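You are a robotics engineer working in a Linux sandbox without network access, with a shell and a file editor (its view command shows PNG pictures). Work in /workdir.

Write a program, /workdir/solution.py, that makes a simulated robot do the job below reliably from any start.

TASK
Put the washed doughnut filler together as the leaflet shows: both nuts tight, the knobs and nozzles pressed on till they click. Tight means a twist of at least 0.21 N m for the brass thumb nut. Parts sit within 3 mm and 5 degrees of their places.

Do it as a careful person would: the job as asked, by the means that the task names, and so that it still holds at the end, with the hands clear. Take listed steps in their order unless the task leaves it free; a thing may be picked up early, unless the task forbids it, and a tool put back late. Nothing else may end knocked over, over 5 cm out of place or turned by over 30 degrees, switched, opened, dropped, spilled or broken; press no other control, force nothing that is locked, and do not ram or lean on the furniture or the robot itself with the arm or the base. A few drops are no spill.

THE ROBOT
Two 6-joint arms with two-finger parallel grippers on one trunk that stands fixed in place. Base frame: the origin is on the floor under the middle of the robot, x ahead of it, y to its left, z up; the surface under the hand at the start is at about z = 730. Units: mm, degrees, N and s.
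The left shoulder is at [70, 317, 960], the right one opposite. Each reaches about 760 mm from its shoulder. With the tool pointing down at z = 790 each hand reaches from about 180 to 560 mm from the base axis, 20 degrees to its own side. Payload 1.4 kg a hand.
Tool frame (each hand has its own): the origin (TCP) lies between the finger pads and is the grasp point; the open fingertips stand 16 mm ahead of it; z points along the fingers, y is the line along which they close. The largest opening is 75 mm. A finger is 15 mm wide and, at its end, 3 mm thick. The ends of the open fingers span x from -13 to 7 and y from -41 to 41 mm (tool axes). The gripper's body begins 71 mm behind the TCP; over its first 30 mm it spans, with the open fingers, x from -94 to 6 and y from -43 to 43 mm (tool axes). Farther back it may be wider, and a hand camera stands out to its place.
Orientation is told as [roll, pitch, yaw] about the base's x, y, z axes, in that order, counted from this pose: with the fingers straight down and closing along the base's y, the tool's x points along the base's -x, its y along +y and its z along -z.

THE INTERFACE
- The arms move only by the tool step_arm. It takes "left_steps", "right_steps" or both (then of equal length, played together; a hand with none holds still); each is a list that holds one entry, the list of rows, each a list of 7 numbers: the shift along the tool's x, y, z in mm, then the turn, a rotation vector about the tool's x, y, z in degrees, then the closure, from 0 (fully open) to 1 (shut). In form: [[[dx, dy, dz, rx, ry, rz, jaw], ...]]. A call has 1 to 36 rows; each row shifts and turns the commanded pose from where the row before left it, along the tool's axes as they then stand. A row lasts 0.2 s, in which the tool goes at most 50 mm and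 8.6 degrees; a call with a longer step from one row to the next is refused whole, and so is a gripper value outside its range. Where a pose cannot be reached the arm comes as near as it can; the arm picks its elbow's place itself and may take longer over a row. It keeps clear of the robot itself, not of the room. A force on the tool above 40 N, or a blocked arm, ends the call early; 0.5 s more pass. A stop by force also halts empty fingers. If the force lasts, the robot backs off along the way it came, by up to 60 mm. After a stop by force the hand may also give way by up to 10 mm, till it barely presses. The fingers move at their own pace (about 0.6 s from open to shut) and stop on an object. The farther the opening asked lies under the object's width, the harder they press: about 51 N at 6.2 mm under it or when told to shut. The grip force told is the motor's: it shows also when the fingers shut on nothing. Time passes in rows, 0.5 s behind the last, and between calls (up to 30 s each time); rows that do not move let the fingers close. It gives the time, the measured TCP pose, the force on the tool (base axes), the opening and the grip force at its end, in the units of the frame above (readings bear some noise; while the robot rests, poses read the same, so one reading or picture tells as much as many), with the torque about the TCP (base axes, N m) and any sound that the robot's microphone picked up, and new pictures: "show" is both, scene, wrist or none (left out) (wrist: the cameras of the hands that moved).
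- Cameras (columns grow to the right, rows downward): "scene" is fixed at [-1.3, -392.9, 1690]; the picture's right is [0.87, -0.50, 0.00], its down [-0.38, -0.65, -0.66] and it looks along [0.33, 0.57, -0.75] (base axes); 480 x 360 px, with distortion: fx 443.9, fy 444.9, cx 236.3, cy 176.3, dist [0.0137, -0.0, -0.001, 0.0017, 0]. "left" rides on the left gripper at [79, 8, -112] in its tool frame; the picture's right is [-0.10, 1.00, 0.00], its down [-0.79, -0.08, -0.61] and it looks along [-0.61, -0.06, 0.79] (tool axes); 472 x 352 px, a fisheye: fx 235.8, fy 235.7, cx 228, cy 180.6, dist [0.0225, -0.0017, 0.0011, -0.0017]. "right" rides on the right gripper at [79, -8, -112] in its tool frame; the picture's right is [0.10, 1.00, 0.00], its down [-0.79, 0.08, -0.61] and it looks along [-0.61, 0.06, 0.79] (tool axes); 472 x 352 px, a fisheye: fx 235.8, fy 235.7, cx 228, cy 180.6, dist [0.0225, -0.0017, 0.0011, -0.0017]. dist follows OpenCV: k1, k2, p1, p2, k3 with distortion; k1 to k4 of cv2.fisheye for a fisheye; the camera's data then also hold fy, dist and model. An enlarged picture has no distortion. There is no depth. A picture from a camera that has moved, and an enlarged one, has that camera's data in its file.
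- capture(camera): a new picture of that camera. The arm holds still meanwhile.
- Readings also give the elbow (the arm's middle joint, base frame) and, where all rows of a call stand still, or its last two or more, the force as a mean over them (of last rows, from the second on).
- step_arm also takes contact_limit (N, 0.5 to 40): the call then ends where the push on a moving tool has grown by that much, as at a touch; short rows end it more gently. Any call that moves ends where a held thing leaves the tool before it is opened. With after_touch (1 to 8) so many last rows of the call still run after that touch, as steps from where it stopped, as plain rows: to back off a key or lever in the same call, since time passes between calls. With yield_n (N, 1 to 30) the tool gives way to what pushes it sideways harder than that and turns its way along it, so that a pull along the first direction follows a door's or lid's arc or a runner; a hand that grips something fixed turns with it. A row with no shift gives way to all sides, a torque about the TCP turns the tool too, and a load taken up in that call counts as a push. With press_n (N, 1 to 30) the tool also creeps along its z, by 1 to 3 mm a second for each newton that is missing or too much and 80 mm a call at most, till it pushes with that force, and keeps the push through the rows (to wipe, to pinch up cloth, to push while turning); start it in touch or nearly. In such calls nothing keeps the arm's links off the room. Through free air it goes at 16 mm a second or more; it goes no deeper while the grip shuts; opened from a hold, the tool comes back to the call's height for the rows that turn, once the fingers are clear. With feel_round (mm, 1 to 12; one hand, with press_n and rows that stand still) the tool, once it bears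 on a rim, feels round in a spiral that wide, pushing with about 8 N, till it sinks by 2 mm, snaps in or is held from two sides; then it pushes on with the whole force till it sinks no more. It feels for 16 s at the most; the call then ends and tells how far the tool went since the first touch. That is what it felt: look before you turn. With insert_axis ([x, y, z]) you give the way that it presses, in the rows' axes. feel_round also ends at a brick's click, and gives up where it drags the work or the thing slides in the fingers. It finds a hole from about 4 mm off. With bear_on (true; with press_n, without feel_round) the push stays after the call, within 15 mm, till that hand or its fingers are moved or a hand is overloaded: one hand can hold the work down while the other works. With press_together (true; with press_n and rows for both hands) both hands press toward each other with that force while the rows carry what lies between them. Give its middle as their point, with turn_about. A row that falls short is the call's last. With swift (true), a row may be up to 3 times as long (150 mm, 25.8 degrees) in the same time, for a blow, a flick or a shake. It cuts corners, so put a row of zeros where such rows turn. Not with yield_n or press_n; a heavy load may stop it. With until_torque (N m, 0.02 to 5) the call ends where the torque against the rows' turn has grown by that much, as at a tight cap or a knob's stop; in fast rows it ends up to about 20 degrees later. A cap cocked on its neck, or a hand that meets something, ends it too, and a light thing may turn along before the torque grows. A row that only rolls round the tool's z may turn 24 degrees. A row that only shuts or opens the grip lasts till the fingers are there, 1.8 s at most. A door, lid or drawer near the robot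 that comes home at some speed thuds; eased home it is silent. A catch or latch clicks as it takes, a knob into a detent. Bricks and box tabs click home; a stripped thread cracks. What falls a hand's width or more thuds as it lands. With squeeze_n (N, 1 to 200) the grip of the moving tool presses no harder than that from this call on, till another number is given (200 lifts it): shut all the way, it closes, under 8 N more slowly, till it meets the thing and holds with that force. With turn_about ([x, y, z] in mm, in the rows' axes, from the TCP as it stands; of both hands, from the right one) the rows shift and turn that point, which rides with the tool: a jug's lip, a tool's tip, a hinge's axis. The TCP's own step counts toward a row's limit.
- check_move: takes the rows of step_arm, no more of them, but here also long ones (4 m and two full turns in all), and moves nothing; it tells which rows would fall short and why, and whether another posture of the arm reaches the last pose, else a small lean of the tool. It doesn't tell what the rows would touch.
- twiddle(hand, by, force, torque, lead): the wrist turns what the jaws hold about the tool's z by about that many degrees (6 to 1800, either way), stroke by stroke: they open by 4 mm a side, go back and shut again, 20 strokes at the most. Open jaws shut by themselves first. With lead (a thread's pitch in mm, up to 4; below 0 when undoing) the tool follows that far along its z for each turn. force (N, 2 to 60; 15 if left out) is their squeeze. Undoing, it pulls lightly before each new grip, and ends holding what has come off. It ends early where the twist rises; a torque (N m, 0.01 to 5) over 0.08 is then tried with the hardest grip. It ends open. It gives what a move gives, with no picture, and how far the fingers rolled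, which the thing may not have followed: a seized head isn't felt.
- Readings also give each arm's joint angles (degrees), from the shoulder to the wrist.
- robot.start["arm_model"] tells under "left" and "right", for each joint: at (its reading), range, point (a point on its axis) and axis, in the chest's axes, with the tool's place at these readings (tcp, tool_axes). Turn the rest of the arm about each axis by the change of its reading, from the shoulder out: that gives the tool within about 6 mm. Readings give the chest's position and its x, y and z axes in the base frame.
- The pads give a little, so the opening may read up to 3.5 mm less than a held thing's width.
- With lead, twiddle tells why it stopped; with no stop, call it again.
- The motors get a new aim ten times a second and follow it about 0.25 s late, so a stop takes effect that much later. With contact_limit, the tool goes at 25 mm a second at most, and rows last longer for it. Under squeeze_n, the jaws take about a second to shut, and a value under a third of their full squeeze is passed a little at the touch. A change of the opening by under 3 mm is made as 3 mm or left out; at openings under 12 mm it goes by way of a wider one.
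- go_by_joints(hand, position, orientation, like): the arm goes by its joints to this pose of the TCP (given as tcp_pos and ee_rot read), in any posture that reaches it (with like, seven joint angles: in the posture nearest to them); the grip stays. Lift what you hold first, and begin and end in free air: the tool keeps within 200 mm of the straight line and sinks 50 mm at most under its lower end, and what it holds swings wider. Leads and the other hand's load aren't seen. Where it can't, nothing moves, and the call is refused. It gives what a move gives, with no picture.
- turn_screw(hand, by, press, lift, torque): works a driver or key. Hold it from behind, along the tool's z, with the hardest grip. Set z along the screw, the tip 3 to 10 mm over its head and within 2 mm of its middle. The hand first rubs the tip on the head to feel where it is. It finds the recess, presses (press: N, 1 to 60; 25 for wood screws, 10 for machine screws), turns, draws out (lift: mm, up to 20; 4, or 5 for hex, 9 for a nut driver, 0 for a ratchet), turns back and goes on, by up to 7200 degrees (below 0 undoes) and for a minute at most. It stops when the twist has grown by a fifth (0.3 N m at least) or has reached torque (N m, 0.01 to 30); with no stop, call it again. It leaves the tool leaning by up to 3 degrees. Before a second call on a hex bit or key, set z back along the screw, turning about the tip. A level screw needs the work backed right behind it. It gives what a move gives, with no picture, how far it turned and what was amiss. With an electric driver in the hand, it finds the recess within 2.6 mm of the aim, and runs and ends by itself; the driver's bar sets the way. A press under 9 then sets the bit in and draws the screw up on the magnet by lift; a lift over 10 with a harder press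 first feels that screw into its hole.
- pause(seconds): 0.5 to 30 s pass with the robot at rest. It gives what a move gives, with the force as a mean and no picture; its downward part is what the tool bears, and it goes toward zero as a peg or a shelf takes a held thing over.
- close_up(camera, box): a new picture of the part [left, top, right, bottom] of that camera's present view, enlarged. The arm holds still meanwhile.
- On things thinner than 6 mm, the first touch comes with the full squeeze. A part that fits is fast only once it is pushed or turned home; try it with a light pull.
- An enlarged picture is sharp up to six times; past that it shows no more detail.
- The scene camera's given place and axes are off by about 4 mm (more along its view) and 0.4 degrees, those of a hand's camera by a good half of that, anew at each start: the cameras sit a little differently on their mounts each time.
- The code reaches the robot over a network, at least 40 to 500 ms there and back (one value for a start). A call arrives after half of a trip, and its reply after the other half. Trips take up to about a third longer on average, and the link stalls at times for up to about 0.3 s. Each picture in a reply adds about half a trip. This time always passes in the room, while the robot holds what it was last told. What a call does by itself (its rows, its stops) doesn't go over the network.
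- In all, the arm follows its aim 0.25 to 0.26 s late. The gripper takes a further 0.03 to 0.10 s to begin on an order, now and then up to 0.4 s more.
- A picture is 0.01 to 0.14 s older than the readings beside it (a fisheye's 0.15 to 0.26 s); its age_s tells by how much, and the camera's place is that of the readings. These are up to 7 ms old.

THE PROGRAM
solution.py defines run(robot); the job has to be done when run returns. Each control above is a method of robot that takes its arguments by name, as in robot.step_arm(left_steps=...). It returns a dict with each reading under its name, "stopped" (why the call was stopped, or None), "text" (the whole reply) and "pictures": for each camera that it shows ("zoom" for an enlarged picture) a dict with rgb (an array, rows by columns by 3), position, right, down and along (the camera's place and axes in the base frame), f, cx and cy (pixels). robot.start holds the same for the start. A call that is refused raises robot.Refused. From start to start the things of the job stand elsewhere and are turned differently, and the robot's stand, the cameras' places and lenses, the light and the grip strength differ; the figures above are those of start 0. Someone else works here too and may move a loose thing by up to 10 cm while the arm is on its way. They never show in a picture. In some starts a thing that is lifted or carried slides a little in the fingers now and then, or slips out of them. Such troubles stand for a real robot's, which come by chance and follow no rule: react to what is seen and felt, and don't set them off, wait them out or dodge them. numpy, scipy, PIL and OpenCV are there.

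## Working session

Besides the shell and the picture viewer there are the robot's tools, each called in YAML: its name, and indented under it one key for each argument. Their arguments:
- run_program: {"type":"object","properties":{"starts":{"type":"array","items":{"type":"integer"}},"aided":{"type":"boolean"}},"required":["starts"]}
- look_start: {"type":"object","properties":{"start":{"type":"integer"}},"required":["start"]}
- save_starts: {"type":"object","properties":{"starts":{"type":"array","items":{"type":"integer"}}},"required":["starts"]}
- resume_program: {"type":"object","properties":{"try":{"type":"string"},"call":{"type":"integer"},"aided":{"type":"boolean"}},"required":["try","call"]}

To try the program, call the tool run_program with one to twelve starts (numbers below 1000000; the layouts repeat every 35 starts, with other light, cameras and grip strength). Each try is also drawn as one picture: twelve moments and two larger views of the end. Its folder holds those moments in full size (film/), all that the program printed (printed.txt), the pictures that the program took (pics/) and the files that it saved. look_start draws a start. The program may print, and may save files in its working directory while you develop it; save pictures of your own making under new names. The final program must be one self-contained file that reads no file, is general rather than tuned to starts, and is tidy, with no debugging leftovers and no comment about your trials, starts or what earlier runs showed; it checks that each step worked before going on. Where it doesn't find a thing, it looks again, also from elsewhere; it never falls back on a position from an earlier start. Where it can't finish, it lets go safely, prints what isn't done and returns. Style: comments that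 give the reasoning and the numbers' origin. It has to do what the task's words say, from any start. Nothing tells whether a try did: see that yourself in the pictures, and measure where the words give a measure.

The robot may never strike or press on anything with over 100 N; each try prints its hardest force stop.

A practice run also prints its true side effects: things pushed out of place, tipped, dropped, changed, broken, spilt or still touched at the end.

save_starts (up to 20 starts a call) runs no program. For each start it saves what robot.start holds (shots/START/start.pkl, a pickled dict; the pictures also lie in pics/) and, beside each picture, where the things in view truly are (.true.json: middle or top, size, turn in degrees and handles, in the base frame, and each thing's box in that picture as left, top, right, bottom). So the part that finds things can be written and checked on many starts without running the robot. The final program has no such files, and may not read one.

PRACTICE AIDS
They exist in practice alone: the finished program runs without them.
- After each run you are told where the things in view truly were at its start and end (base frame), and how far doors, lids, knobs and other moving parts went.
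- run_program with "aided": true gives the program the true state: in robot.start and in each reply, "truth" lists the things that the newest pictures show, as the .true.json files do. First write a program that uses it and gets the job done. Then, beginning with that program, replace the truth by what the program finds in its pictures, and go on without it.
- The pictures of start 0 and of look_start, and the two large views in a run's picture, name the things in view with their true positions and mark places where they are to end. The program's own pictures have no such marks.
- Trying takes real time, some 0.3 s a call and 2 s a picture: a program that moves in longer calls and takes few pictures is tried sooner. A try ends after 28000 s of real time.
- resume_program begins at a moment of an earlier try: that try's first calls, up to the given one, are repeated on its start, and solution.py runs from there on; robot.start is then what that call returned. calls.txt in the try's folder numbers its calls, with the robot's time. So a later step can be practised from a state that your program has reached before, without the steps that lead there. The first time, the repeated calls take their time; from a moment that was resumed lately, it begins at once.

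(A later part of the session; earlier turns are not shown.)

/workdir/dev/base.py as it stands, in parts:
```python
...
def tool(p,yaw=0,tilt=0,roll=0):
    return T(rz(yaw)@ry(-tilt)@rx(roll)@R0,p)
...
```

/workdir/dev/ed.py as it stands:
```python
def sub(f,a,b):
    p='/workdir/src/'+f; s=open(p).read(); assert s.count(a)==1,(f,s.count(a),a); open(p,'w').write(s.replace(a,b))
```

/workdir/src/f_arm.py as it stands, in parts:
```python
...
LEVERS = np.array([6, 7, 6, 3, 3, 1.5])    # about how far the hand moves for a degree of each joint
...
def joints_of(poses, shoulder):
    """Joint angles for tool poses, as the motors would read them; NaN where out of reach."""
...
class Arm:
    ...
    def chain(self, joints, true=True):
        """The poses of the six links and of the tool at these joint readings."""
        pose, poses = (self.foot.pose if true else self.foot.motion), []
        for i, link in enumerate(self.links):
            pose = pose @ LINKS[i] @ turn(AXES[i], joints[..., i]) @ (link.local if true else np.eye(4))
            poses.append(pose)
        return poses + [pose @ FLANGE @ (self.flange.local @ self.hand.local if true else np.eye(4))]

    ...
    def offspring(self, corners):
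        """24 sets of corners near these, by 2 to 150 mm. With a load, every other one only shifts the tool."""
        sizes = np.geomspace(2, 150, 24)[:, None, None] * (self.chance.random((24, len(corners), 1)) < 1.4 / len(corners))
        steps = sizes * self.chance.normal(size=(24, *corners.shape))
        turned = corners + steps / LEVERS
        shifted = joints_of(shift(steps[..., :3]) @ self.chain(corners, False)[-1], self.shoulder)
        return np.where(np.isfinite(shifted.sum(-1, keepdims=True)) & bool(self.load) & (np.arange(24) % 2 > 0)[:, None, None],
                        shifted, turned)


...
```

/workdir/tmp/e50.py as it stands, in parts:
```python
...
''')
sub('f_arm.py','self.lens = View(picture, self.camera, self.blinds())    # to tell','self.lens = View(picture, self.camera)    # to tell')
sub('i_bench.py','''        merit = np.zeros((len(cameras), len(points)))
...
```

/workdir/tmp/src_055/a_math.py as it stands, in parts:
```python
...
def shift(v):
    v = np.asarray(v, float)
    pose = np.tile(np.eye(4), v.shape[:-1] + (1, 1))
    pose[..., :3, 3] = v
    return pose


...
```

```bash
cd /workdir && cat src/k_job.py
```

```text
# ---------------------------------------------------------------------------------------------
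# The job
# ---------------------------------------------------------------------------------------------
PITCH = 1.25          # of the studs' M8 thread
NUT_START = 150.8     # a nut's middle where its thread meets the stud's
NUT_TIGHT = 143.0     # and where it stands on the plate


def leaflet_seats():
    """The leaflet's steps, in its order. Heights are those of the parts' middles."""
    def row(kind, ys, z, *numbers):
        return [Seat(kind, shift((0, y, z)), *numbers) for y in ys]
    # The fingers do not fit into a valve seat, so a ball is let go at its mouth. A nozzle holds
    # on by itself 5 mm before its click, which is as near as the hand may come to the plate.
    return (row(BALL, ROW, 56, 34, 0, 29) + row(BARREL, ROW, 97, 8, 5) + row(PLATE, [0], 129, 29, 6)
            + row(NUT, STUDS, NUT_START, 8, 3) + row(PISTON, ROW, 130.3, 64, 10) + row(BAR, [0], 172.2, 24, 6)
            + row(KNOB, ROW, 191, 11.5, 2)
            + [Seat(NOZZLE, shift((-71.5, y, 50.6)) @ turn(Y, -90), 16.5, 6, 5) for y in ROW])


class Job(Hands):
    def __init__(self, robot):
        super().__init__(robot)
        self.seats = leaflet_seats()
        self.nuts = [seat for seat in self.seats if seat.kind is NUT]

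    def prepare(self, whim):
        """Find the filler, its trays and its parts. A part that is missed is looked for again in its turn."""
        self.left.relax()
        self.right.relax()
        if self.leaflet not in self.scene.things:
            self.find_fixtures()
            self.left.park()    # out of the watcher's way, whose place is told from the filler and the trays
            self.look(self.watcher, apply(self.body.pose, 190 * circle(8) + 50 * Z))
        for _ in range(2):
            if any(self.lost(kind) for kind in KINDS):
                self.find_parts(KINDS)

    # ----- Choosing what to take, and how
    def loose(self, kind):
        placed = [seat.part for seat in self.seats]
        return [part for part in self.parts if part.kind is kind and part in self.scene.things and part not in placed]

    def resting_places(self, part, shunned=None):
        """The empty holders, and the clearest spots of the bench with each way the part can lie."""
        kind, to_body = part.kind, inverse(self.body.pose)
        solids = self.scene.solids([part]) + STAND.solids
        raised = [solid for solid in solids if place_of(solid[0])[2] > BENCH]
        rests = []    # pose, depth and cost
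        if kind in (NOZZLE, PISTON) and not shunned:
            rests = [(pose, 14 * (kind is PISTON), 0) for pose in self.holders(kind)]
        places = apply(self.body.pose, lattice(range(-130, 260, 15), range(-420, 440, 15), [0]))
        if shunned:
            places = places[norm(places - place_of(shunned.pose)) > 190]
        room = gap(raised, places + 10 * Z, 150) - np.abs(norm((places - self.left.shoulder)[:, :2]) - 340) / 3
        for i in peaks(room + 30, places, 4, 100):
            for rest in kind.rests if kind.is_round else kind.rests[:1]:
                lies = kind.is_round and abs(rest[2, 2]) < 0.5    # and so it may roll
                for yaw in range(0, 360, 30) if lies else [0] if kind.is_round else range(0, 180, 30):
                    pose = shift(places[i] + kind.height(rest) * Z) @ turn(Z, yaw) @ rest
                    if gap(raised, apply(pose, kind.shape.hull)).min() > 12:
                        rests.append((pose, 0, 1 + 2 * lies))
        return [Seat(kind, shift(place_of(local)), depth, 3 * (depth > 0), 0, shift(-place_of(local)) @ local, cost)
                for local, depth, cost in ((to_body @ pose, depth, cost) for pose, depth, cost in rests)]

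    def taking(self, arm, part, pose=None, without=(), limit=np.inf):
        """What it costs to take a part with each of its grasps that costs under a limit, and the tool poses."""
        grasps = grasps_of(part.kind)
        extra, solids = np.array([grasp.cost for grasp in grasps]), self.scene.solids([part, *without])
        poses = (part.pose if pose is None else pose) @ part.kind.spins
        costs, tools = efforts(arm, poses, grasps, part.kind.lift, solids, extra < limit)
        return costs + extra, tools

    def plan(self, parts, seat, whim, shunned=None):
        """The cheapest first move of one of these parts to the seat: (arm, part, grasp, tool, where to).

        Without a seat, the part is to be put down away from the shunned one. A whim adds chance
        to the costs, so that a step that went wrong is tried another way.
        """
        grasps, plans = grasps_of(parts[0].kind), [(np.inf,)]
        extra = np.array([grasp.cost for grasp in grasps])
        seating = self.seat_efforts(self.left, parts[0], seat, grasps)[0] if seat else 0 * extra
        if not np.isfinite(seating).any():
            return None
        usual = np.isfinite(seating) & (extra < extra[np.isfinite(seating)].min() + 3)    # for a second taking
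        # The usual ways are tried first: (arm, by way of a resting place, dearest grasp, good enough).
        ways = ((self.left, False, 3, 8), (self.left, True, 3, 14), (self.left, False, 99, 14),
                (self.left, True, 99, 20), (self.right, True, 99, np.inf))
        for arm, staged, limit, enough in ways:
            for part in parts if seat or staged else []:
                taking, tools = self.taking(arm, part, limit=limit)
                taking += whim * (self.chance.random(len(grasps)) + self.chance.random())
                taking -= 20 * bool(seat and self.is_in(part, seat))    # it only needs pressing home
                for place in self.resting_places(part, shunned) if staged and np.isfinite(taking).any() else [seat]:
                    first, then = taking + seating, 0
                    if place is not seat:
                        first = taking + self.seat_efforts(arm, part, place, grasps, np.isfinite(taking))[0]
                        wanted = usual & (first.min() + 2 + place.cost < min(plans)[0])
                        retaking = extra + self.seat_efforts(self.left, part, place, grasps, wanted)[0]
                        then = 2 + place.cost + (retaking + seating).min()
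                    best = first.argmin()
                    plans.append((first[best] + then, len(plans), arm, part, grasps[best], tools[best], place))
            cost, *plan = min(plans)
            if cost < enough + 2 * whim:
                note("plan", plan[1].side, staged, cost, plan[2], plan[3].pose, self.above(plan[5], 0))
                return plan[1:]

    def detour(self, parts, seat, whim):
        """The first of up to four moves to the seat, for a part that has to be turned over by stages."""
        arm, grasps = self.left, grasps_of(seat.kind)
        extra = np.array([grasp.cost for grasp in grasps])
        for part in parts:
            taking, tools = self.taking(arm, part)
            if not np.isfinite(taking).any():
                continue
            places = self.resting_places(part)
            putting = np.array([self.seat_efforts(arm, part, place, grasps)[0] for place in places])
            stop = np.array([2 + place.cost + whim * self.chance.random() for place in places])
            onward = seating = self.seat_efforts(arm, part, seat, grasps)[0]    # to the end, with each grasp
            for _ in range(3):
                by_way_of = putting + (stop + (putting + extra + onward).min(1))[:, None]
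                onward = np.minimum(seating, by_way_of.min(0))
            place, best = np.unravel_index((taking + by_way_of).argmin(), by_way_of.shape)
            note("plan", "left", True, taking[best] + by_way_of[place, best], part, grasps[best].pose, "detour")
            if np.isfinite(taking[best] + by_way_of[place, best]):
                return arm, part, grasps[best], tools[best], places[place]

    def find_again(self, parts, holes=()):
        """Look afresh for parts that have gone astray: near where they were last, then all over the bench."""
        for part, middle in [(part, place_of(part.pose)) for part in parts if part.parent]:
            if part not in self.scene.things:
                self.views = []
                self.find_parts([part.kind], middle, 140, holes)
        if any(part not in self.scene.things for part in parts):
            self.find_parts({part.kind for part in parts}, holes=holes)

    def take(self, arm, part, grasp, tool, seat=None):
        """Grip a part and lift it, unless it is in its seat already."""
        is_in = seat and self.is_in(part, seat)
        self.pick(arm, part, grasp, tool, SUNK if is_in else part.lie)
        if not is_in:    # less high under an overhang
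            shares = np.linspace(0.2, 1, 5)
            lifted = shift(np.outer(shares, part.kind.lift)) @ arm.hand.pose
            room = arm.gaps(np.nan_to_num(arm.readings_for(lifted)), arm.opening, self.scene.solids([part]), True)
            arm.glide(lifted[np.argmax(room.min(1).clip(max=4) + shares)])

    def transfer(self, parts, seat, whim, shunned=None):
        """Bring one of these parts to a seat, or else aside, whatever has to be done first. Gives the part."""
        for _ in range(10):
            if any(part not in self.scene.things for part in parts):
                raise Mishap(f"a {parts[0].kind.name} is not to be seen")
            plan = self.plan(parts, seat, whim, shunned)
            if not plan and seat and self.left.margin <= GRAZING:
                plan = self.detour(parts, seat, whim)
            if not plan:
                self.make_room(parts, whim, shunned)
                continue
            arm, part, grasp, tool, place = plan
            self.take(arm, part, grasp, tool, seat)
            self.put(arm, place)
            if place is not seat:
                self.look_over(part, LEVEL)
            if place is seat or not seat:
                return part
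        raise Mishap(f"no {parts[0].kind.name} comes to lie as needed")

    # ----- Parts that the hand cannot get at
    def make_room(self, parts, whim, shunned):
        """Put aside one loose part that is in the way of these. If none is, push one of them into the open."""
        options = []
        for part in parts:
            others = [other for kind in KINDS for other in self.loose(kind) if other not in (part, shunned)]
            others = sorted((other for other in others if norm(place_of(other.pose) - place_of(part.pose)) < 260),
                            key=lambda other: -norm(place_of(other.pose) - place_of(part.pose)))
            least = self.taking(self.left, part, without=others)[0].min()
            for other in others if np.isfinite(least) else []:   # leave as many as may stay
                rest = [one for one in others if one is not other]
                if self.taking(self.left, part, without=rest)[0].min() < least + 3:
                    others = rest
            if others and np.isfinite(least):
                options.append((len(others), len(options), others[-1], part))
        note("room", [(option[0], option[2]) for option in options])
        if options:
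            self.transfer([min(options)[2]], None, whim, min(options)[3])
        elif self.left.margin > GRAZING:
            self.left.margin = self.right.margin = GRAZING
        else:
            self.sweep(parts[self.chance.integers(len(parts))])

    def pokes(self, part, way, poker, grasps):
        """What it costs to push a part this way with each grasp of a poker, and the tool poses."""
        kind, solids = poker.kind if poker else TIPS, self.scene.solids([part, poker])
        own, raised = part.shape.solids_at(part.pose), [solid for solid in solids if place_of(solid[0])[2] > BENCH]
        across, offsets = np.cross(Z, way), apply(part.pose, part.shape.hull) - place_of(part.pose)
        # The poker stands 5 mm behind the part, with its foot 4.5 mm over the part's; off centre along a wall.
        behind = 5 + kind.size[0] / 2 - (offsets[np.abs(offsets @ across) < kind.size[0] / 2 + 8] @ way).min()
        feet = place_of(part.pose) - behind * way + (4.5 - part.kind.height(part.pose)) * Z
        stances = shift(feet + np.outer((0, 3, -3, 6, -6), across))[:, None] @ LEANS[:None if poker else 1]
        stances = stances @ shift(kind.size[2] / 2 * Z)
        hulls = apply(stances, kind.shape.hull)
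        rooms = np.min([gap(own, hulls, 3), *(gap(raised, hulls + far * way, 3) for far in range(0, 41, 8))], (0, -1))
        stances = stances[rooms.argmax(0), range(rooms.shape[1])][rooms.max(0) > rooms.max() - 1]
        shut = [Grasp(grasp.pose, grasp.width, grasp.width) for grasp in grasps]
        costs, tools = efforts(self.left, (stances[:, None] @ kind.spins).reshape(-1, 4, 4), shut, 38 * way, solids,
                               rooms.max() > 0.5, 0, own)
        return costs + 3 - rooms.max(), tools

    def plan_push(self, part, poker=None, grasps=POKES, extra=0):
        """The best way to push a part into the open with a poker or the fingertips: (way, grasp, tool)."""
        raised = [solid for solid in self.scene.solids([part, poker]) if place_of(solid[0])[2] > BENCH]
        hull, plans, pokes = apply(part.pose, part.shape.hull), [(np.inf,)], {}
        for far in range(30, 181, 25):
            for i, way in enumerate(circle(24)):
                track = hull + np.linspace(0, far, far // 8)[:, None, None] * way
                if np.isfinite(pokes.get(i, [0])[0]).any() and (gap(raised, track) > gap(raised, hull, 3) - 1).all():
                    then = self.taking(self.left, part, shift(far * way) @ part.pose, [poker], 3)[0].min()
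                    if then + far / 25 < min(plans)[0]:
                        costs, tools = pokes[i] = pokes.get(i) or self.pokes(part, way, poker, grasps)
                        best = (costs + extra).argmin()
                        plans.append((then + far / 25 + (costs + extra)[best], len(plans), way, best, tools[best]))
            if min(plans)[0] < 6 + far / 15:
                break
        note("push", "piston" if poker else "tips", min(plans)[0], far, min(plans)[2:4])
        return min(plans)[2:] if np.isfinite(min(plans)[0]) else None

    def take_poker(self, part):
        """Take a piston as a longer finger, held so that it can push this part."""
        arm, grasps = self.left, grasps_of(PISTON)
        options = [(*self.taking(arm, poker, limit=2), poker) for poker in self.loose(PISTON) if poker is not part]
        for costs, tools, poker in sorted(options, key=lambda option: option[0].min()):
            usable = np.flatnonzero(np.isfinite(costs))
            push = len(usable) and self.plan_push(part, poker, grasps[usable], costs[usable])
            if push:
                return self.take(arm, poker, grasps[usable[push[1]]], tools[usable[push[1]]])

    def sweep(self, part):
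        """Push a part out of a nook with the fingertips or, where the hand has no room, with a piston."""
        arm = self.left
        for _ in range(12):
            push = self.plan_push(part, arm.load, [arm.held()] if arm.load else POKES)
            if not push:
                if arm.load:    # it is to be held another way
                    self.clear_hand(arm)
                    continue
                self.take_poker(part)
                if arm.load:
                    continue
                self.scene.lose(part)    # another look may tell otherwise
                raise Mishap(f"the {part.kind.name} lies where it cannot be got at")
            way, _, tool = push
            lifts = shift(np.outer((25, 15, 8, 0), Z))
            if not arm.load:
                arm.grip(0, 20)
            arm.travel(arm.first_free(lifts @ tool))
            self.look(arm)
            arm.settle(tool, 1.5)
            # Round on round, the part would slip aside on a longer push. Going slowly lets no ball run on.
            arm.glide(shift(35 * way) @ tool, 2)
            self.scene.set_down(part, shift(30 * way) @ part.pose, part.lie)
            arm.glide(arm.first_free(lifts @ shift(26 * way) @ tool))
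            with contextlib.suppress(Mishap):
                self.look_over(part, part.lie)
            self.find_again([part])
            if part not in self.scene.things or self.taking(arm, part, without=[arm.load], limit=3)[0].min() < 6:
                break
        self.clear_hand(arm)

    # ----- One step of the leaflet
    def fill(self, seat, whim):
        """One part of one step of the leaflet."""
        astray = [part for kind in KINDS for part in self.lost(kind) if part.parent or kind is seat.kind]
        self.find_again(astray, [self.above(seat, 0)] if seat.force else [])
        if not self.loose(seat.kind):
            raise Mishap(f"no {seat.kind.name} is to be seen")
        there = [part for part in self.loose(seat.kind) if self.is_in(part, seat)]
        if there and seat.kind in (BALL, NOZZLE):    # left by an earlier try; these are not gripped again
            part = there[0]
            self.go_to_see((place_of(part.pose) + 8 * Z + 3 * circle(5), Z))
        else:
            part = self.transfer(there or self.loose(seat.kind), seat, whim)
        if part.kind is NOZZLE and seat.needs_click:
            self.confirm(self.left, part, SUNK)
            note("half on", self.offset(part, seat), self.skew(part, seat))
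            if not self.is_in(part, seat):
                raise Mishap("the nozzle is not on its spigot")
            self.prod(self.left, part, seat)
            if not seat.needs_click:
                self.scene.set_down(part, self.above(seat, 0), SUNK)
        self.check(seat, part)

    def check(self, seat, part):
        """Look at a part that has just been put in its seat, and take it as done if it sits well."""
        arm, scene = self.left, self.scene
        if part.kind is BALL:   # it shows only as a red spot at the bottom of its seat
            self.look(arm)
            top = place_of(part.pose) + 8 * Z + 3 * circle(8)
            redness = self.picture(arm, top).tint(top, RED).mean()
            note("ball", redness)
            if redness < 0.3:
                scene.lose(part)
                raise Mishap("the ball is not in its seat")
        else:
            if part.kind is BARREL:
                self.tell_ends(part, SUNK)
            else:
                self.confirm(arm, part, SUNK)
            note("placed", self.offset(part, seat), self.skew(part, seat))
            *off, height = self.offset(part, seat)
            # One look is good to 3 mm; a part that has missed its seat stands 8 mm high or more.
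            if norm(off) > 4.5 or height > 5.5 or self.skew(part, seat) > 5:
                raise Mishap(f"the {part.kind.name} does not sit right")
            if seat.needs_click:
                raise Mishap(f"the {part.kind.name} has not clicked")
        scene.set_down(part, self.above(seat, 0), (0.4, 0.4, 0.4, 0.3, 0.3, 0.3))
        seat.part = part

    def clear_hand(self, arm, seat=None, whim=0):
        """Put down what the hand holds, drawing it out first if it is partly in the seat."""
        part = arm.load
        if part and seat and norm(self.offset(part, seat)[:2]) < 15:
            outs = (np.array([16, 11, 6]) + seat.depth - self.offset(part, seat)[2]).clip(0)
            arm.glide(arm.first_free(shift(np.outer(outs, self.mouth(seat)[:3, 2])) @ arm.hand.pose))
        if part:
            part.grasp = arm.held()
            places = self.resting_places(part)
            for short in 0, 3, 7, 15:    # fingers that reach lower than the part have to let it go from above
                for place in places:
                    place.short, place.force = short, place.force * (not short)
                costs = [place.cost + self.seat_efforts(arm, part, place, [part.grasp])[0][0] for place in places]
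                if np.isfinite(min(costs)):
                    break
            self.put(arm, places[np.argmin(costs + whim * self.chance.random(len(costs)))])

    # ----- The nuts
    def over_nut(self, seat, rolls, heights):
        """Tool poses in line with a nut's stud, rolled clockwise. The pads then span the nut's rim."""
        mouth = self.mouth(seat)
        facing = np.degrees(np.arctan2(*(place_of(mouth) - self.left.shoulder)[1::-1])) - turn_of(mouth)[2]
        return mouth @ shift(np.multiply.outer(np.add(heights, 12), Z)) @ turn(Z, facing - rolls) @ DOWN @ shift(2 * X)

    def half_turns(self, seat, most, twist=None):
        """Turn a nut down by half turns: lightly, or with the hardest grip till it takes a twist."""
        arm, nut, rolls = self.left, seat.part, np.linspace(-90, 90, 19)
        arm.grip(42)
        arm.travel(self.over_nut(seat, -90, self.offset(nut, seat)[2] + 25))
        self.look(arm)
        self.look(arm, apply(nut.pose, nut.shape.hull))
        try:
            for count in range(most):
                height = self.offset(nut, seat)[2]
                if count:
                    arm.follow(arm.readings_for(self.over_nut(seat, rolls[::-1], height)), 100, swift=True)
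                arm.settle(self.over_nut(seat, -90, height), 1.3, 2)
                arm.grip(0, 200 if twist else 12)
                if not 23 < arm.opening < 31:
                    raise Mishap("the fingers missed the nut")
                heights = np.maximum(height - (rolls + 90) / 360 * PITCH, NUT_TIGHT - NUT_START)
                aims = arm.readings_for(self.over_nut(seat, rolls, heights))
                aims += arm.sag() + arm.give(-1.5 * Z, place_of(nut.pose))    # a light push starts the thread
                if not twist:
                    arm.steer(aims, 100, swift=True, until_torque=0.25)
                elif self.twist(aims, twist):
                    return
                self.scene.set_down(nut, self.above(seat, heights[-1]), (0.3, 0.3, 0.1, 0.3, 0.3, 0))
                arm.grip(42)
            if twist:
                raise Mishap("the nut does not get tight")
        finally:
            arm.back_off(42)

    def twist(self, aims, wanted):
        """Roll the gripped nut through these aims in small steps, till it takes the wanted twist."""
        arm, at, felt = self.left, 0.0, 0.0
        while at < len(aims) - 1:
            at = min(at + (1.2 if felt < 0.15 else 0.6), len(aims) - 1)    # 12 or 6 degrees
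            arm.steer([np.array([np.interp(at, range(len(aims)), angles) for angles in aims.T])], 20)
            # The last joint's spring tells the twist, less 0.9 degrees of friction; so does its motor.
            felt = (STIFFNESS[5] * (arm.joints[5] - arm.aims[5] - 0.9) + arm.reply["left_wrist_torque"][2]) / 2
            note("twist", at, felt, arm.aims[5] - arm.joints[5], arm.reply["left_wrist_torque"][2], arm.opening)
            if felt > wanted:
                return True

    def steps(self):
        """The steps of the job in order, as (what it is, its seat, what to call with a whim)."""
        yield "find the parts", None, self.prepare
        for seat in self.seats:
            yield f"put on a {seat.kind.name}", seat, functools.partial(self.fill, seat)
            if seat is self.nuts[-1]:
                # One nut alone would lever the plate up, so both are first run down to 1 mm over it.
                for nut in self.nuts:
                    yield "run a nut down", nut, lambda whim, nut=nut: self.half_turns(nut, round(
                        (self.offset(nut.part, nut)[2] + NUT_START - NUT_TIGHT - 1) / (PITCH / 2)))
                # 0.21 N m are asked; the grip turns over the nut's corners at about 0.5.
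                for nut, twist in zip(self.nuts + self.nuts[:1], (0.2, 0.36, 0.36)):
                    yield "tighten a nut", nut, lambda whim, nut=nut, twist=twist: self.half_turns(nut, 14, twist)

    def persist(self, seat, action, tries=8):
        """Do a step, and again another way as long as it goes wrong."""
        for count in range(tries):
            try:
                for arm in self.left, self.right:
                    arm.margin = np.interp(count, (1, 4), (CLEAR, GRAZING))
                    self.clear_hand(arm, seat, count)
                return action(2.0 * min(count, 4))
            except (Mishap, ValueError) as mishap:    # the latter comes of a fit or a pose that is degenerate
                note("MISHAP", mishap, traceback.format_exc() * isinstance(mishap, ValueError))
                if count == tries - 1:
                    raise Mishap(mishap) from None
                print(f"Trying again because {mishap}.")

    def withdraw(self):
        """Put down whatever is held, and take the hands out of the way."""
        for arm in self.left, self.right:
            with contextlib.suppress(Mishap):
                self.persist(None, lambda whim: arm.park(), 3)


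def run(robot):
    job = Job(robot)
    steps = list(job.steps())
    try:
        while steps:
            job.persist(*steps[0][1:])
            steps.pop(0)
        print("The filler is put together.")
    except Mishap as mishap:
        print(f"Stopped because {mishap}. Not done: " + "; ".join(step[0] for step in steps))
    finally:
        job.withdraw()
```

```bash
cd /workdir && python - <<'E'
import sys; sys.path.insert(0,'dev')
from ed import sub
sub('f_arm.py','''        """24 sets of corners near these, by 2 to 150 mm. With a load, every other one only shifts the tool."""
        sizes = np.geomspace(2, 150, 24)[:, None, None] * (self.chance.random((24, len(corners), 1)) < 1.4 / len(corners))
        steps = sizes * self.chance.normal(size=(24, *corners.shape))
        turned = corners + steps / LEVERS
        shifted = joints_of(shift(steps[..., :3]) @ self.chain(corners, False)[-1], self.shoulder)
        return np.where(np.isfinite(shifted.sum(-1, keepdims=True)) & bool(self.load) & (np.arange(24) % 2 > 0)[:, None, None],
                        shifted, turned)
''','''        """24 sets of corners near these, by 2 to 150 mm. With a load, every other one only shifts the tool."""
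        moved = self.chance.random((24, len(corners), 1)) < 1.4 / len(corners)
        steps = np.geomspace(2, 150, 24)[:, None, None] * moved * self.chance.normal(size=(24, *corners.shape))
        shifted = joints_of(shift(steps[..., :3]) @ self.chain(corners, False)[-1], self.shoulder)
        shifted[::2 if self.load else 1] = np.nan
        return np.where(np.isnan(shifted).any(-1, keepdims=True), corners + steps / LEVERS, shifted)
''')
E
cat dev/dry.py | head -80; ls runs | tail -30; (SRC=/workdir/tmp/src_055 timeout 560 python tmp/low.py 057_start400 057_start403 > tmp/low_old.txt 2>&1 &) ; timeout 560 python tmp/low.py 057_start400 057_start403; cat tmp/low_old.txt
```

```text
"""Dry run of the geometry (plans and travels) from a checkpoint. dry.py RUNGLOB [ck] [-v]"""
import sys; sys.path.insert(0,'/workdir/dev')
import harness as H
from harness import *
V='-v' in sys.argv; OUT=[]; GEN=[]
def teleport(arm,j):
    arm.joints=arm.aims=np.array(j)
    for link,m in zip(arm.links,LINKS@turn(AXES,arm.joints)): link.motion=m
def follow(self,corners,pace,**o): teleport(self,corners[-1])
def grip(self,opening,squeeze=200): self.jaw=1-opening/75; self.opening=opening
Arm.follow=follow; Arm.grip=grip; Arm.steer=lambda *a,**k:None; Arm.settle=lambda s,t,*a:s.glide(t)
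def pick(self,arm,part,grasp,tool,doubt):
    arm.grip(grasp.opening); arm.travel(tool@shift(-BACK_OFF*Z)); arm.glide(tool); arm.grip(grasp.width)
    arm.load,part.grasp=part,grasp; self.scene.reset(part,arm.hand,inverse(grasp.pose),IN_HAND)
def down(self,arm,seat): arm.glide(self.aim(arm,self.above(seat,seat.short)))
def again(self,parts,holes=()):
    for p in parts:
        if p.parent and p not in self.scene.things: self.scene.things.append(p)
Job.pick=pick; Job.look_close=lambda *a:1; Job.confirm=Job.look=Job.enter=Job.click=lambda *a,**k:None; Job.slide=down; Job.push=lambda s,a,seat,*x:down(s,a,seat); Job.find_again=again
def nt(what,*a):
    if what=='plan': OUT.append('%.0f%s%s'%(a[2],'r' if a[0]=='right' else '','>' if a[1] else ''))
    if what=='room': OUT.append('[room %s]'%' '.join('%d%s'%(n,p.kind.name) for n,p in a[0]))
    if what=='push': OUT.append('[%s %s %d]'%(a[0][:3],'%.0f'%a[1],a[2]))
    if what=='travel': GEN.append(a)
    if V and what!='inhand': print('   ',what,*[fmt(x) for x in a])
H.note=nt
def dry(job):
    sc=job.scene; last=None; arm=job.left
    for seat in job.seats:
        if seat.part: continue
        OUT.append(' '+(seat.kind.name[:3]+':' if seat.kind is not last else '')); last=seat.kind
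        job.left.margin=job.right.margin=CLEAR
        try:
            if not job.loose(seat.kind): raise Mishap('none')
            part=job.transfer(job.loose(seat.kind),seat,0)
            if seat.kind is NOZZLE:
                inward=-job.mouth(seat)[:3,2]; costs,tools=efforts(arm,part.pose@NOZZLE.spins,PRODS,-12*inward,sc.solids([part]))
                if not np.isfinite(costs.min()): raise Mishap('prod')
                arm.grip(0); arm.travel(shift(-12*inward)@tools[costs.argmin()]@shift(-25*Z))
        except Mishap as m:
            OUT.append('!!'+str(m)[:30]); part=job.left.load or (job.loose(seat.kind) or [None])[0]
            if part: OUT.append(str(np.round(place_of(inverse(job.body.pose)@part.pose))))
            job.left.load=job.right.load=None; teleport(job.left,joints_of(tool_at(job.left,25,260,1000,0),job.left.shoulder))
        if part: sc.set_down(part,job.above(seat,-7.8*(seat.kind is NUT)),SUNK); seat.part=part
    g=np.array(GEN); txt=''.join(OUT)+' | gen %.1f max %d len %.0f'%(g[:,0].mean(),g[:,0].max(),g[:,1].mean()); OUT.clear(); GEN.clear(); return txt
if __name__=='__main__':
    a=[x for x in sys.argv[1:] if x!='-v']
    for d in sorted(glob.glob('/workdir/runs/'+a[0])):
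        p=d+'/ck_%s.pkl'%(a[1] if len(a)>1 else 'prepared')
        if os.path.exists(p):
            t=time.time(); job=restore(p); print(os.path.basename(d),'x%.0f'%job.body.pose[0,3],dry(job),'%.0fs'%(time.time()-t),flush=True)
055_start379
055_start380
055_start381
055_start382
055_start383
055_start384
056_start385
056_start386
056_start387
056_start388
056_start389
056_start390
056_start391
056_start392
056_start393
056_start394
056_start395
056_start396
057_start397
057_start398
057_start399
057_start400
057_start401
057_start402
057_start403
057_start404
057_start405
057_start406
057_start407
057_start408
057_start400  bal:1 1 1 bar:0 0 5 pla:0 nut:4 5 pis:3 3 3 bar:5 kno:0 0 0 noz:2 6>2 6>2 | gen 10.6 max 24 len 492 70s
057_start403  bal:1 1 [room 1piston]3>2 bar:0 0 0 pla:0 nut:0 3 pis:3 3 3 bar:7 kno:0 0 0 noz:2 3 4 | gen 10.6 max 24 len 462 54s
kind  len meanfall early max hopper edge mingap narrow cpu
ball [471.7  85.2  93.6 128.6   0.    4.6  17.    0.    1.7]
barrel [528.9  72.2  54.1 125.4  16.6   8.3  17.5   0.    1.4]
plate [601.6 106.5  56.2 171.5   0.    0.   16.7   0.    2.2]
nut [600.4 100.8  70.6 178.4   0.   23.1  17.5   0.    1.9]
piston [468.5 111.5 112.  182.4  17.3   4.1  17.2   0.    1.2]
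bar [707.6 108.3  48.9 217.    0.    0.   17.6   0.    2.1]
knob [388.8 134.8 139.3 210.5   0.    0.   17.9   0.    1.9]
nozzle [520.2  49.6  53.7  68.6   0.    0.   18.2   0.    2.3]
057_start400  bal:1 1 1 bar:0 0 5 pla:0 nut:4 5 pis:3 3 3 bar:5 kno:0 0 0 noz:2 6>2 6>2 | gen 0.4 max 4 len 524 31s
057_start403  bal:1 1 [room 1piston]3>2 bar:0 0 0 pla:0 nut:0 3 pis:3 3 3 bar:7 kno:0 0 0 noz:2 3 4 | gen 0.3 max 3 len 499 25s
kind  len meanfall early max hopper edge mingap narrow cpu
ball [485.5 109.6 114.  155.4  72.5  22.9  19.7   0.    0.1]
barrel [600.2 118.3 113.1 168.6  58.5  40.2  16.7   0.    0.1]
plate [656.1 168.2 148.8 214.2   0.    0.   20.    0.    0.1]
nut [694.9 152.7 137.6 238.6  84.2  35.7  18.3   0.    0.2]
piston [593.4 155.1 175.4 230.3 107.2  10.6  19.6   0.    0.1]
bar [843.6 207.5 196.7 289.    0.    0.   18.5   0.    0.1]
knob [458.  170.1 162.6 252.2   0.    0.   19.7   0.    0.1]
nozzle [589.   92.4 111.2 140.2   0.    0.   19.1   0.    0.2]
```

```bash
cd /workdir && cat dev/harness.py | head -80; ls -la tmp/dumps | head -100; ls -t tmp/*.py | head -10
```

```text
"""Runs the sources with logging and checkpoints; resumes from a checkpoint when the robot starts mid-way."""
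import os; os.environ['OMP_NUM_THREADS']='1'; os.environ['OPENBLAS_NUM_THREADS']='1'
import sys,glob,pickle,time,traceback,json,shutil
import numpy as np, cv2
cv2.setNumThreads(1)
np.set_printoptions(precision=2,suppress=True,linewidth=200)
T0=time.time()
def P(v,k): return v
for f in sorted(glob.glob(os.environ.get('SRC','/workdir/src')+'/*.py')): exec(compile(open(f).read(),f,'exec'))
G=dict(globals())
IDS={id(v):('g',k) for k,v in G.items() if isinstance(v,(Shape,Kind)) or k in('LEVEL','LEANING','SEATED','SUNK','ASKEW')}
for k,v in G.items():
    if isinstance(v,Kind): IDS[id(v.shape)]=('s',k)
S=type('S',(),dict(robot=None,job=None,n=0,f=None,pics=0,t=0))
class Pk(pickle.Pickler):
    def persistent_id(s,o):
        if isinstance(o,Rob): return ('r',0)
        if isinstance(o,Grasp):
            for k,v in G.items():
                if isinstance(v,Kind) and v.holds and any(o is g for g in grasps_of(v)): return ('gr',(k,list(grasps_of(v)).index(o)))
        return IDS.get(id(o))
class Up(pickle.Unpickler):
    def persistent_load(s,p): return S.robot if p[0]=='r' else G[p[1]] if p[0]=='g' else grasps_of(G[p[1][0]])[p[1][1]] if p[0]=='gr' else G[p[1]].shape
class Replay:
    """Gives back a run's replies in order, whatever is asked."""
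    Refused=KeyError
    def __init__(s,d): s.f=open(d+'/log.pkl','rb'); s.start=s.next()[2]
    def next(s):
        n,k,r=pickle.load(s.f)
        for p in r['pictures'].values(): p['rgb']=cv2.imdecode(p['rgb'],1)
        return n,k,r
    def __getattr__(s,n):
        def f(**k):
            m,_,r=s.next(); assert m==n,(m,n); return r
        return f
def replay(d,ck=None):
    """A job on a replayed run, from its start or from a checkpoint of that same run."""
    d=glob.glob('/workdir/runs/'+d)[0]; rp=Replay(d); S.robot=Rob(rp); S.n=0
    if ck is None: S.job=Job(S.robot); return S.job
    job=restore(d+'/ck_%s.pkl'%ck); first=int(open(d+'/dev.log').readline().split()[0]) if rp.start.get('time_s',1)>0 else 0
    for _ in range(S.n-first): pickle.load(rp.f)
    return job
class Rob:
    def __init__(s,r):
        s.r=r; s.start=r.start; s.Refused=r.Refused; s.f=None if isinstance(r,Replay) else open('log.pkl','wb'); s.dump('start',{},r.start)
    def dump(s,n,k,r):
        if not s.f: return
        r=dict(r); r['pictures']={c:{**p,'rgb':cv2.imencode('.png',p['rgb'])[1]} for c,p in r.get('pictures',{}).items()}
        pickle.dump((n,k,r),s.f); s.f.flush()
    def __getattr__(s,n):
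        def f(**k):
            r=getattr(s.r,n)(**k); s.dump(n,k,r); S.n+=1; S.t=r.get('time_s',S.t)
            o={a:b for a,b in k.items() if not a.endswith('_steps') and a not in('camera','box','squeeze_n','position','orientation','hand','swift','until_torque')}
            if o or r.get('stopped'): log('  call',n,o,'STOP' if r.get('stopped') else '',r.get('stopped') or '',extra(r))
            elif n=='step_arm' and extra(r).split(' F=')[0].strip(' |'): log('  call',n,extra(r))
            return r
        return f
def extra(r):
    skip=('time_s','left_','right_','chest','left joints','right joints','stopped')
    h='left'
    return ' | '.join(l for l in r['text'].split('\n') if not l.startswith(skip))+(' F=%s T=%s w=%s'%(r.get(h+'_mean force',r.get(h+'_contact_force')),r.get(h+'_wrist_torque'),r.get(h+'_grip_width')) if 'time_s' in r else '')
def log(*a):
    if S.f: print('%4d %4.0f %3.0f %4.0f'%(S.n,S.t,time.process_time(),time.time()-T0),*a,file=S.f,flush=True)
    else: print(*a)
def overlay(view,scene,things,sc=2,im=None,col=(0,255,0)):
    if im is None:
        im=cv2.resize(view.image,None,fx=sc,fy=sc,interpolation=cv2.INTER_CUBIC); m=cv2.resize(view.clear,None,fx=sc,fy=sc,interpolation=0)==0; im[m]=im[m]*.8+[0,0,30]
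    if not things: return im
    sol=scene.solids(things)+[s for t in things for s in t.shape.solids_at(t.pose)]
    for t,m in zip(things,scene.samples(view,things,sol)):
        if not m.any(): continue
        p,tg=(a[m] for a in t.shape.outline(t.pose,view.eye)); u,al,ac=view.lines(p,tg)
        for a,b in zip(u,al):
            q=(a+.5)*sc-.5; cv2.line(im,tuple(np.round((q-1.2*b)*16).astype(int)),tuple(np.round((q+1.2*b)*16).astype(int)),col,1,cv2.LINE_AA,4)
    return im
def fmt(x):
    if isinstance(x,Frame): return '%s%s'%(x.kind.name if hasattr(x,'kind') else 'frame',fmt(x.pose))
    if isinstance(x,np.ndarray) and x.shape==(4,4): return '(%.1f,%.1f,%.1f|z %.2f,%.2f,%.2f|x %.2f,%.2f,%.2f)'%(*place_of(x),*x[:3,2],*x[:3,0])
    if isinstance(x,(float,np.floating)): return '%.2f'%x
    if isinstance(x,(list,tuple)): return '['+' '.join(fmt(y) for y in x)+']'
total 433028
drwxr-xr-x  2 agent agent     4096 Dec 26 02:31 .
drwxr-xr-x 15 agent agent     4096 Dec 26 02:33 ..
-rw-r--r--  1 agent agent  6472030 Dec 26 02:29 397_drop272_0278_search.pkl
-rw-r--r--  1 agent agent  9769524 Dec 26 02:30 397_drop272_0282_fit.pkl
-rw-r--r--  1 agent agent  6472037 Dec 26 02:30 397_drop272_0288_search.pkl
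-rw-r--r--  1 agent agent  9769196 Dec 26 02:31 397_drop272_0292_fit.pkl
-rw-r--r--  1 agent agent 10766958 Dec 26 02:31 397_drop272_0296_fit.pkl
-rw-r--r--  1 agent agent 11765395 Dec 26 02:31 397_drop272_0300_fit.pkl
-rw-r--r--  1 agent agent  6420095 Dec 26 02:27 397_drop583_0589_search.pkl
-rw-r--r--  1 agent agent  8716180 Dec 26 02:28 397_drop583_0592_fit.pkl
-rw-r--r--  1 agent agent  5423208 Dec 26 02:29 397_drop583_0596_search.pkl
-rw-r--r--  1 agent agent  7718083 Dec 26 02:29 397_drop583_0599_fit.pkl
-rw-r--r--  1 agent agent  8716184 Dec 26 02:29 397_drop583_0602_fit.pkl
-rw-r--r--  1 agent agent  6471989 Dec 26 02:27 400_drop341_0347_search.pkl
-rw-r--r--  1 agent agent  9769569 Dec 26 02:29 400_drop341_0351_fit.pkl
-rw-r--r--  1 agent agent 10767506 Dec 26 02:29 400_drop341_0355_fit.pkl
-rw-r--r--  1 agent agent  6472036 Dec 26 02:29 400_drop341_0361_search.pkl
-rw-r--r--  1 agent agent  8715521 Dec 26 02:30 400_drop341_0364_fit.pkl
-rw-r--r--  1 agent agent 10767167 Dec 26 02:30 400_drop341_0368_fit.pkl
-rw-r--r--  1 agent agent  7470138 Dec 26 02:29 401_drop265_0273_search.pkl
-rw-r--r--  1 agent agent  9713403 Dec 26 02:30 401_drop265_0276_fit.pkl
-rw-r--r--  1 agent agent 10711164 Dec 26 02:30 401_drop265_0279_fit.pkl
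-rw-r--r--  1 agent agent  9465893 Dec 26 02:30 401_drop265_0291_search.pkl
-rw-r--r--  1 agent agent 11709265 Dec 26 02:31 401_drop265_0294_fit.pkl
-rw-r--r--  1 agent agent  7469749 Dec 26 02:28 402_drop260_0268_search.pkl
-rw-r--r--  1 agent agent  9713399 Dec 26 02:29 402_drop260_0271_fit.pkl
-rw-r--r--  1 agent agent 10711340 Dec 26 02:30 402_drop260_0273_fit.pkl
-rw-r--r--  1 agent agent 12763314 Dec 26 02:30 402_drop260_0277_fit.pkl
-rw-r--r--  1 agent agent  7470125 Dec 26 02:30 402_drop260_0285_search.pkl
-rw-r--r--  1 agent agent 10767448 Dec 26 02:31 402_drop260_0289_fit.pkl
-rw-r--r--  1 agent agent  6472252 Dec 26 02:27 404_drop317_0323_search.pkl
-rw-r--r--  1 agent agent  8715800 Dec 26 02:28 404_drop317_0326_fit.pkl
-rw-r--r--  1 agent agent  6471387 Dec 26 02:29 404_drop317_0332_search.pkl
-rw-r--r--  1 agent agent  8715805 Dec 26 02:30 404_drop317_0335_fit.pkl
-rw-r--r--  1 agent agent  7469997 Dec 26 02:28 405_drop378_0386_search.pkl
-rw-r--r--  1 agent agent 10767193 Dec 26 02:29 405_drop378_0390_fit.pkl
-rw-r--r--  1 agent agent  6458622 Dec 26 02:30 405_drop378_0396_search.pkl
-rw-r--r--  1 agent agent  9769602 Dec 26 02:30 405_drop378_0400_fit.pkl
-rw-r--r--  1 agent agent  9466019 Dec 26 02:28 406_drop277_0289_search.pkl
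-rw-r--r--  1 agent agent 12762980 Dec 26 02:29 406_drop277_0293_fit.pkl
-rw-r--r--  1 agent agent 13761254 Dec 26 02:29 406_drop277_0297_fit.pkl
-rw-r--r--  1 agent agent  6472372 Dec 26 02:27 406_drop792_0798_search.pkl
-rw-r--r--  1 agent agent 18094639 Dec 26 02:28 406_drop792_0820_search.pkl
-rw-r--r--  1 agent agent  6472113 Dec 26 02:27 407_drop368_0374_search.pkl
-rw-r--r--  1 agent agent  9769546 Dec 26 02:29 407_drop368_0378_fit.pkl
-rw-r--r--  1 agent agent  6471917 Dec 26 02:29 407_drop368_0384_search.pkl
-rw-r--r--  1 agent agent  9769209 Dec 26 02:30 407_drop368_0387_fit.pkl
-rw-r--r--  1 agent agent  6471935 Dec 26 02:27 408_drop277_0283_search.pkl
-rw-r--r--  1 agent agent  9769520 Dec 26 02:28 408_drop277_0287_fit.pkl
-rw-r--r--  1 agent agent  6466713 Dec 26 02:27 408_drop627_0633_search.pkl
-rw-r--r--  1 agent agent  9769771 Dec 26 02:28 408_drop627_0637_fit.pkl
tmp/low.py
tmp/dump.py
tmp/sol_drop.py
tmp/solution_056.py
tmp/sol_dev.py
tmp/try.py
tmp/one.py
tmp/nz.py
tmp/e1.py
tmp/taps.py
```

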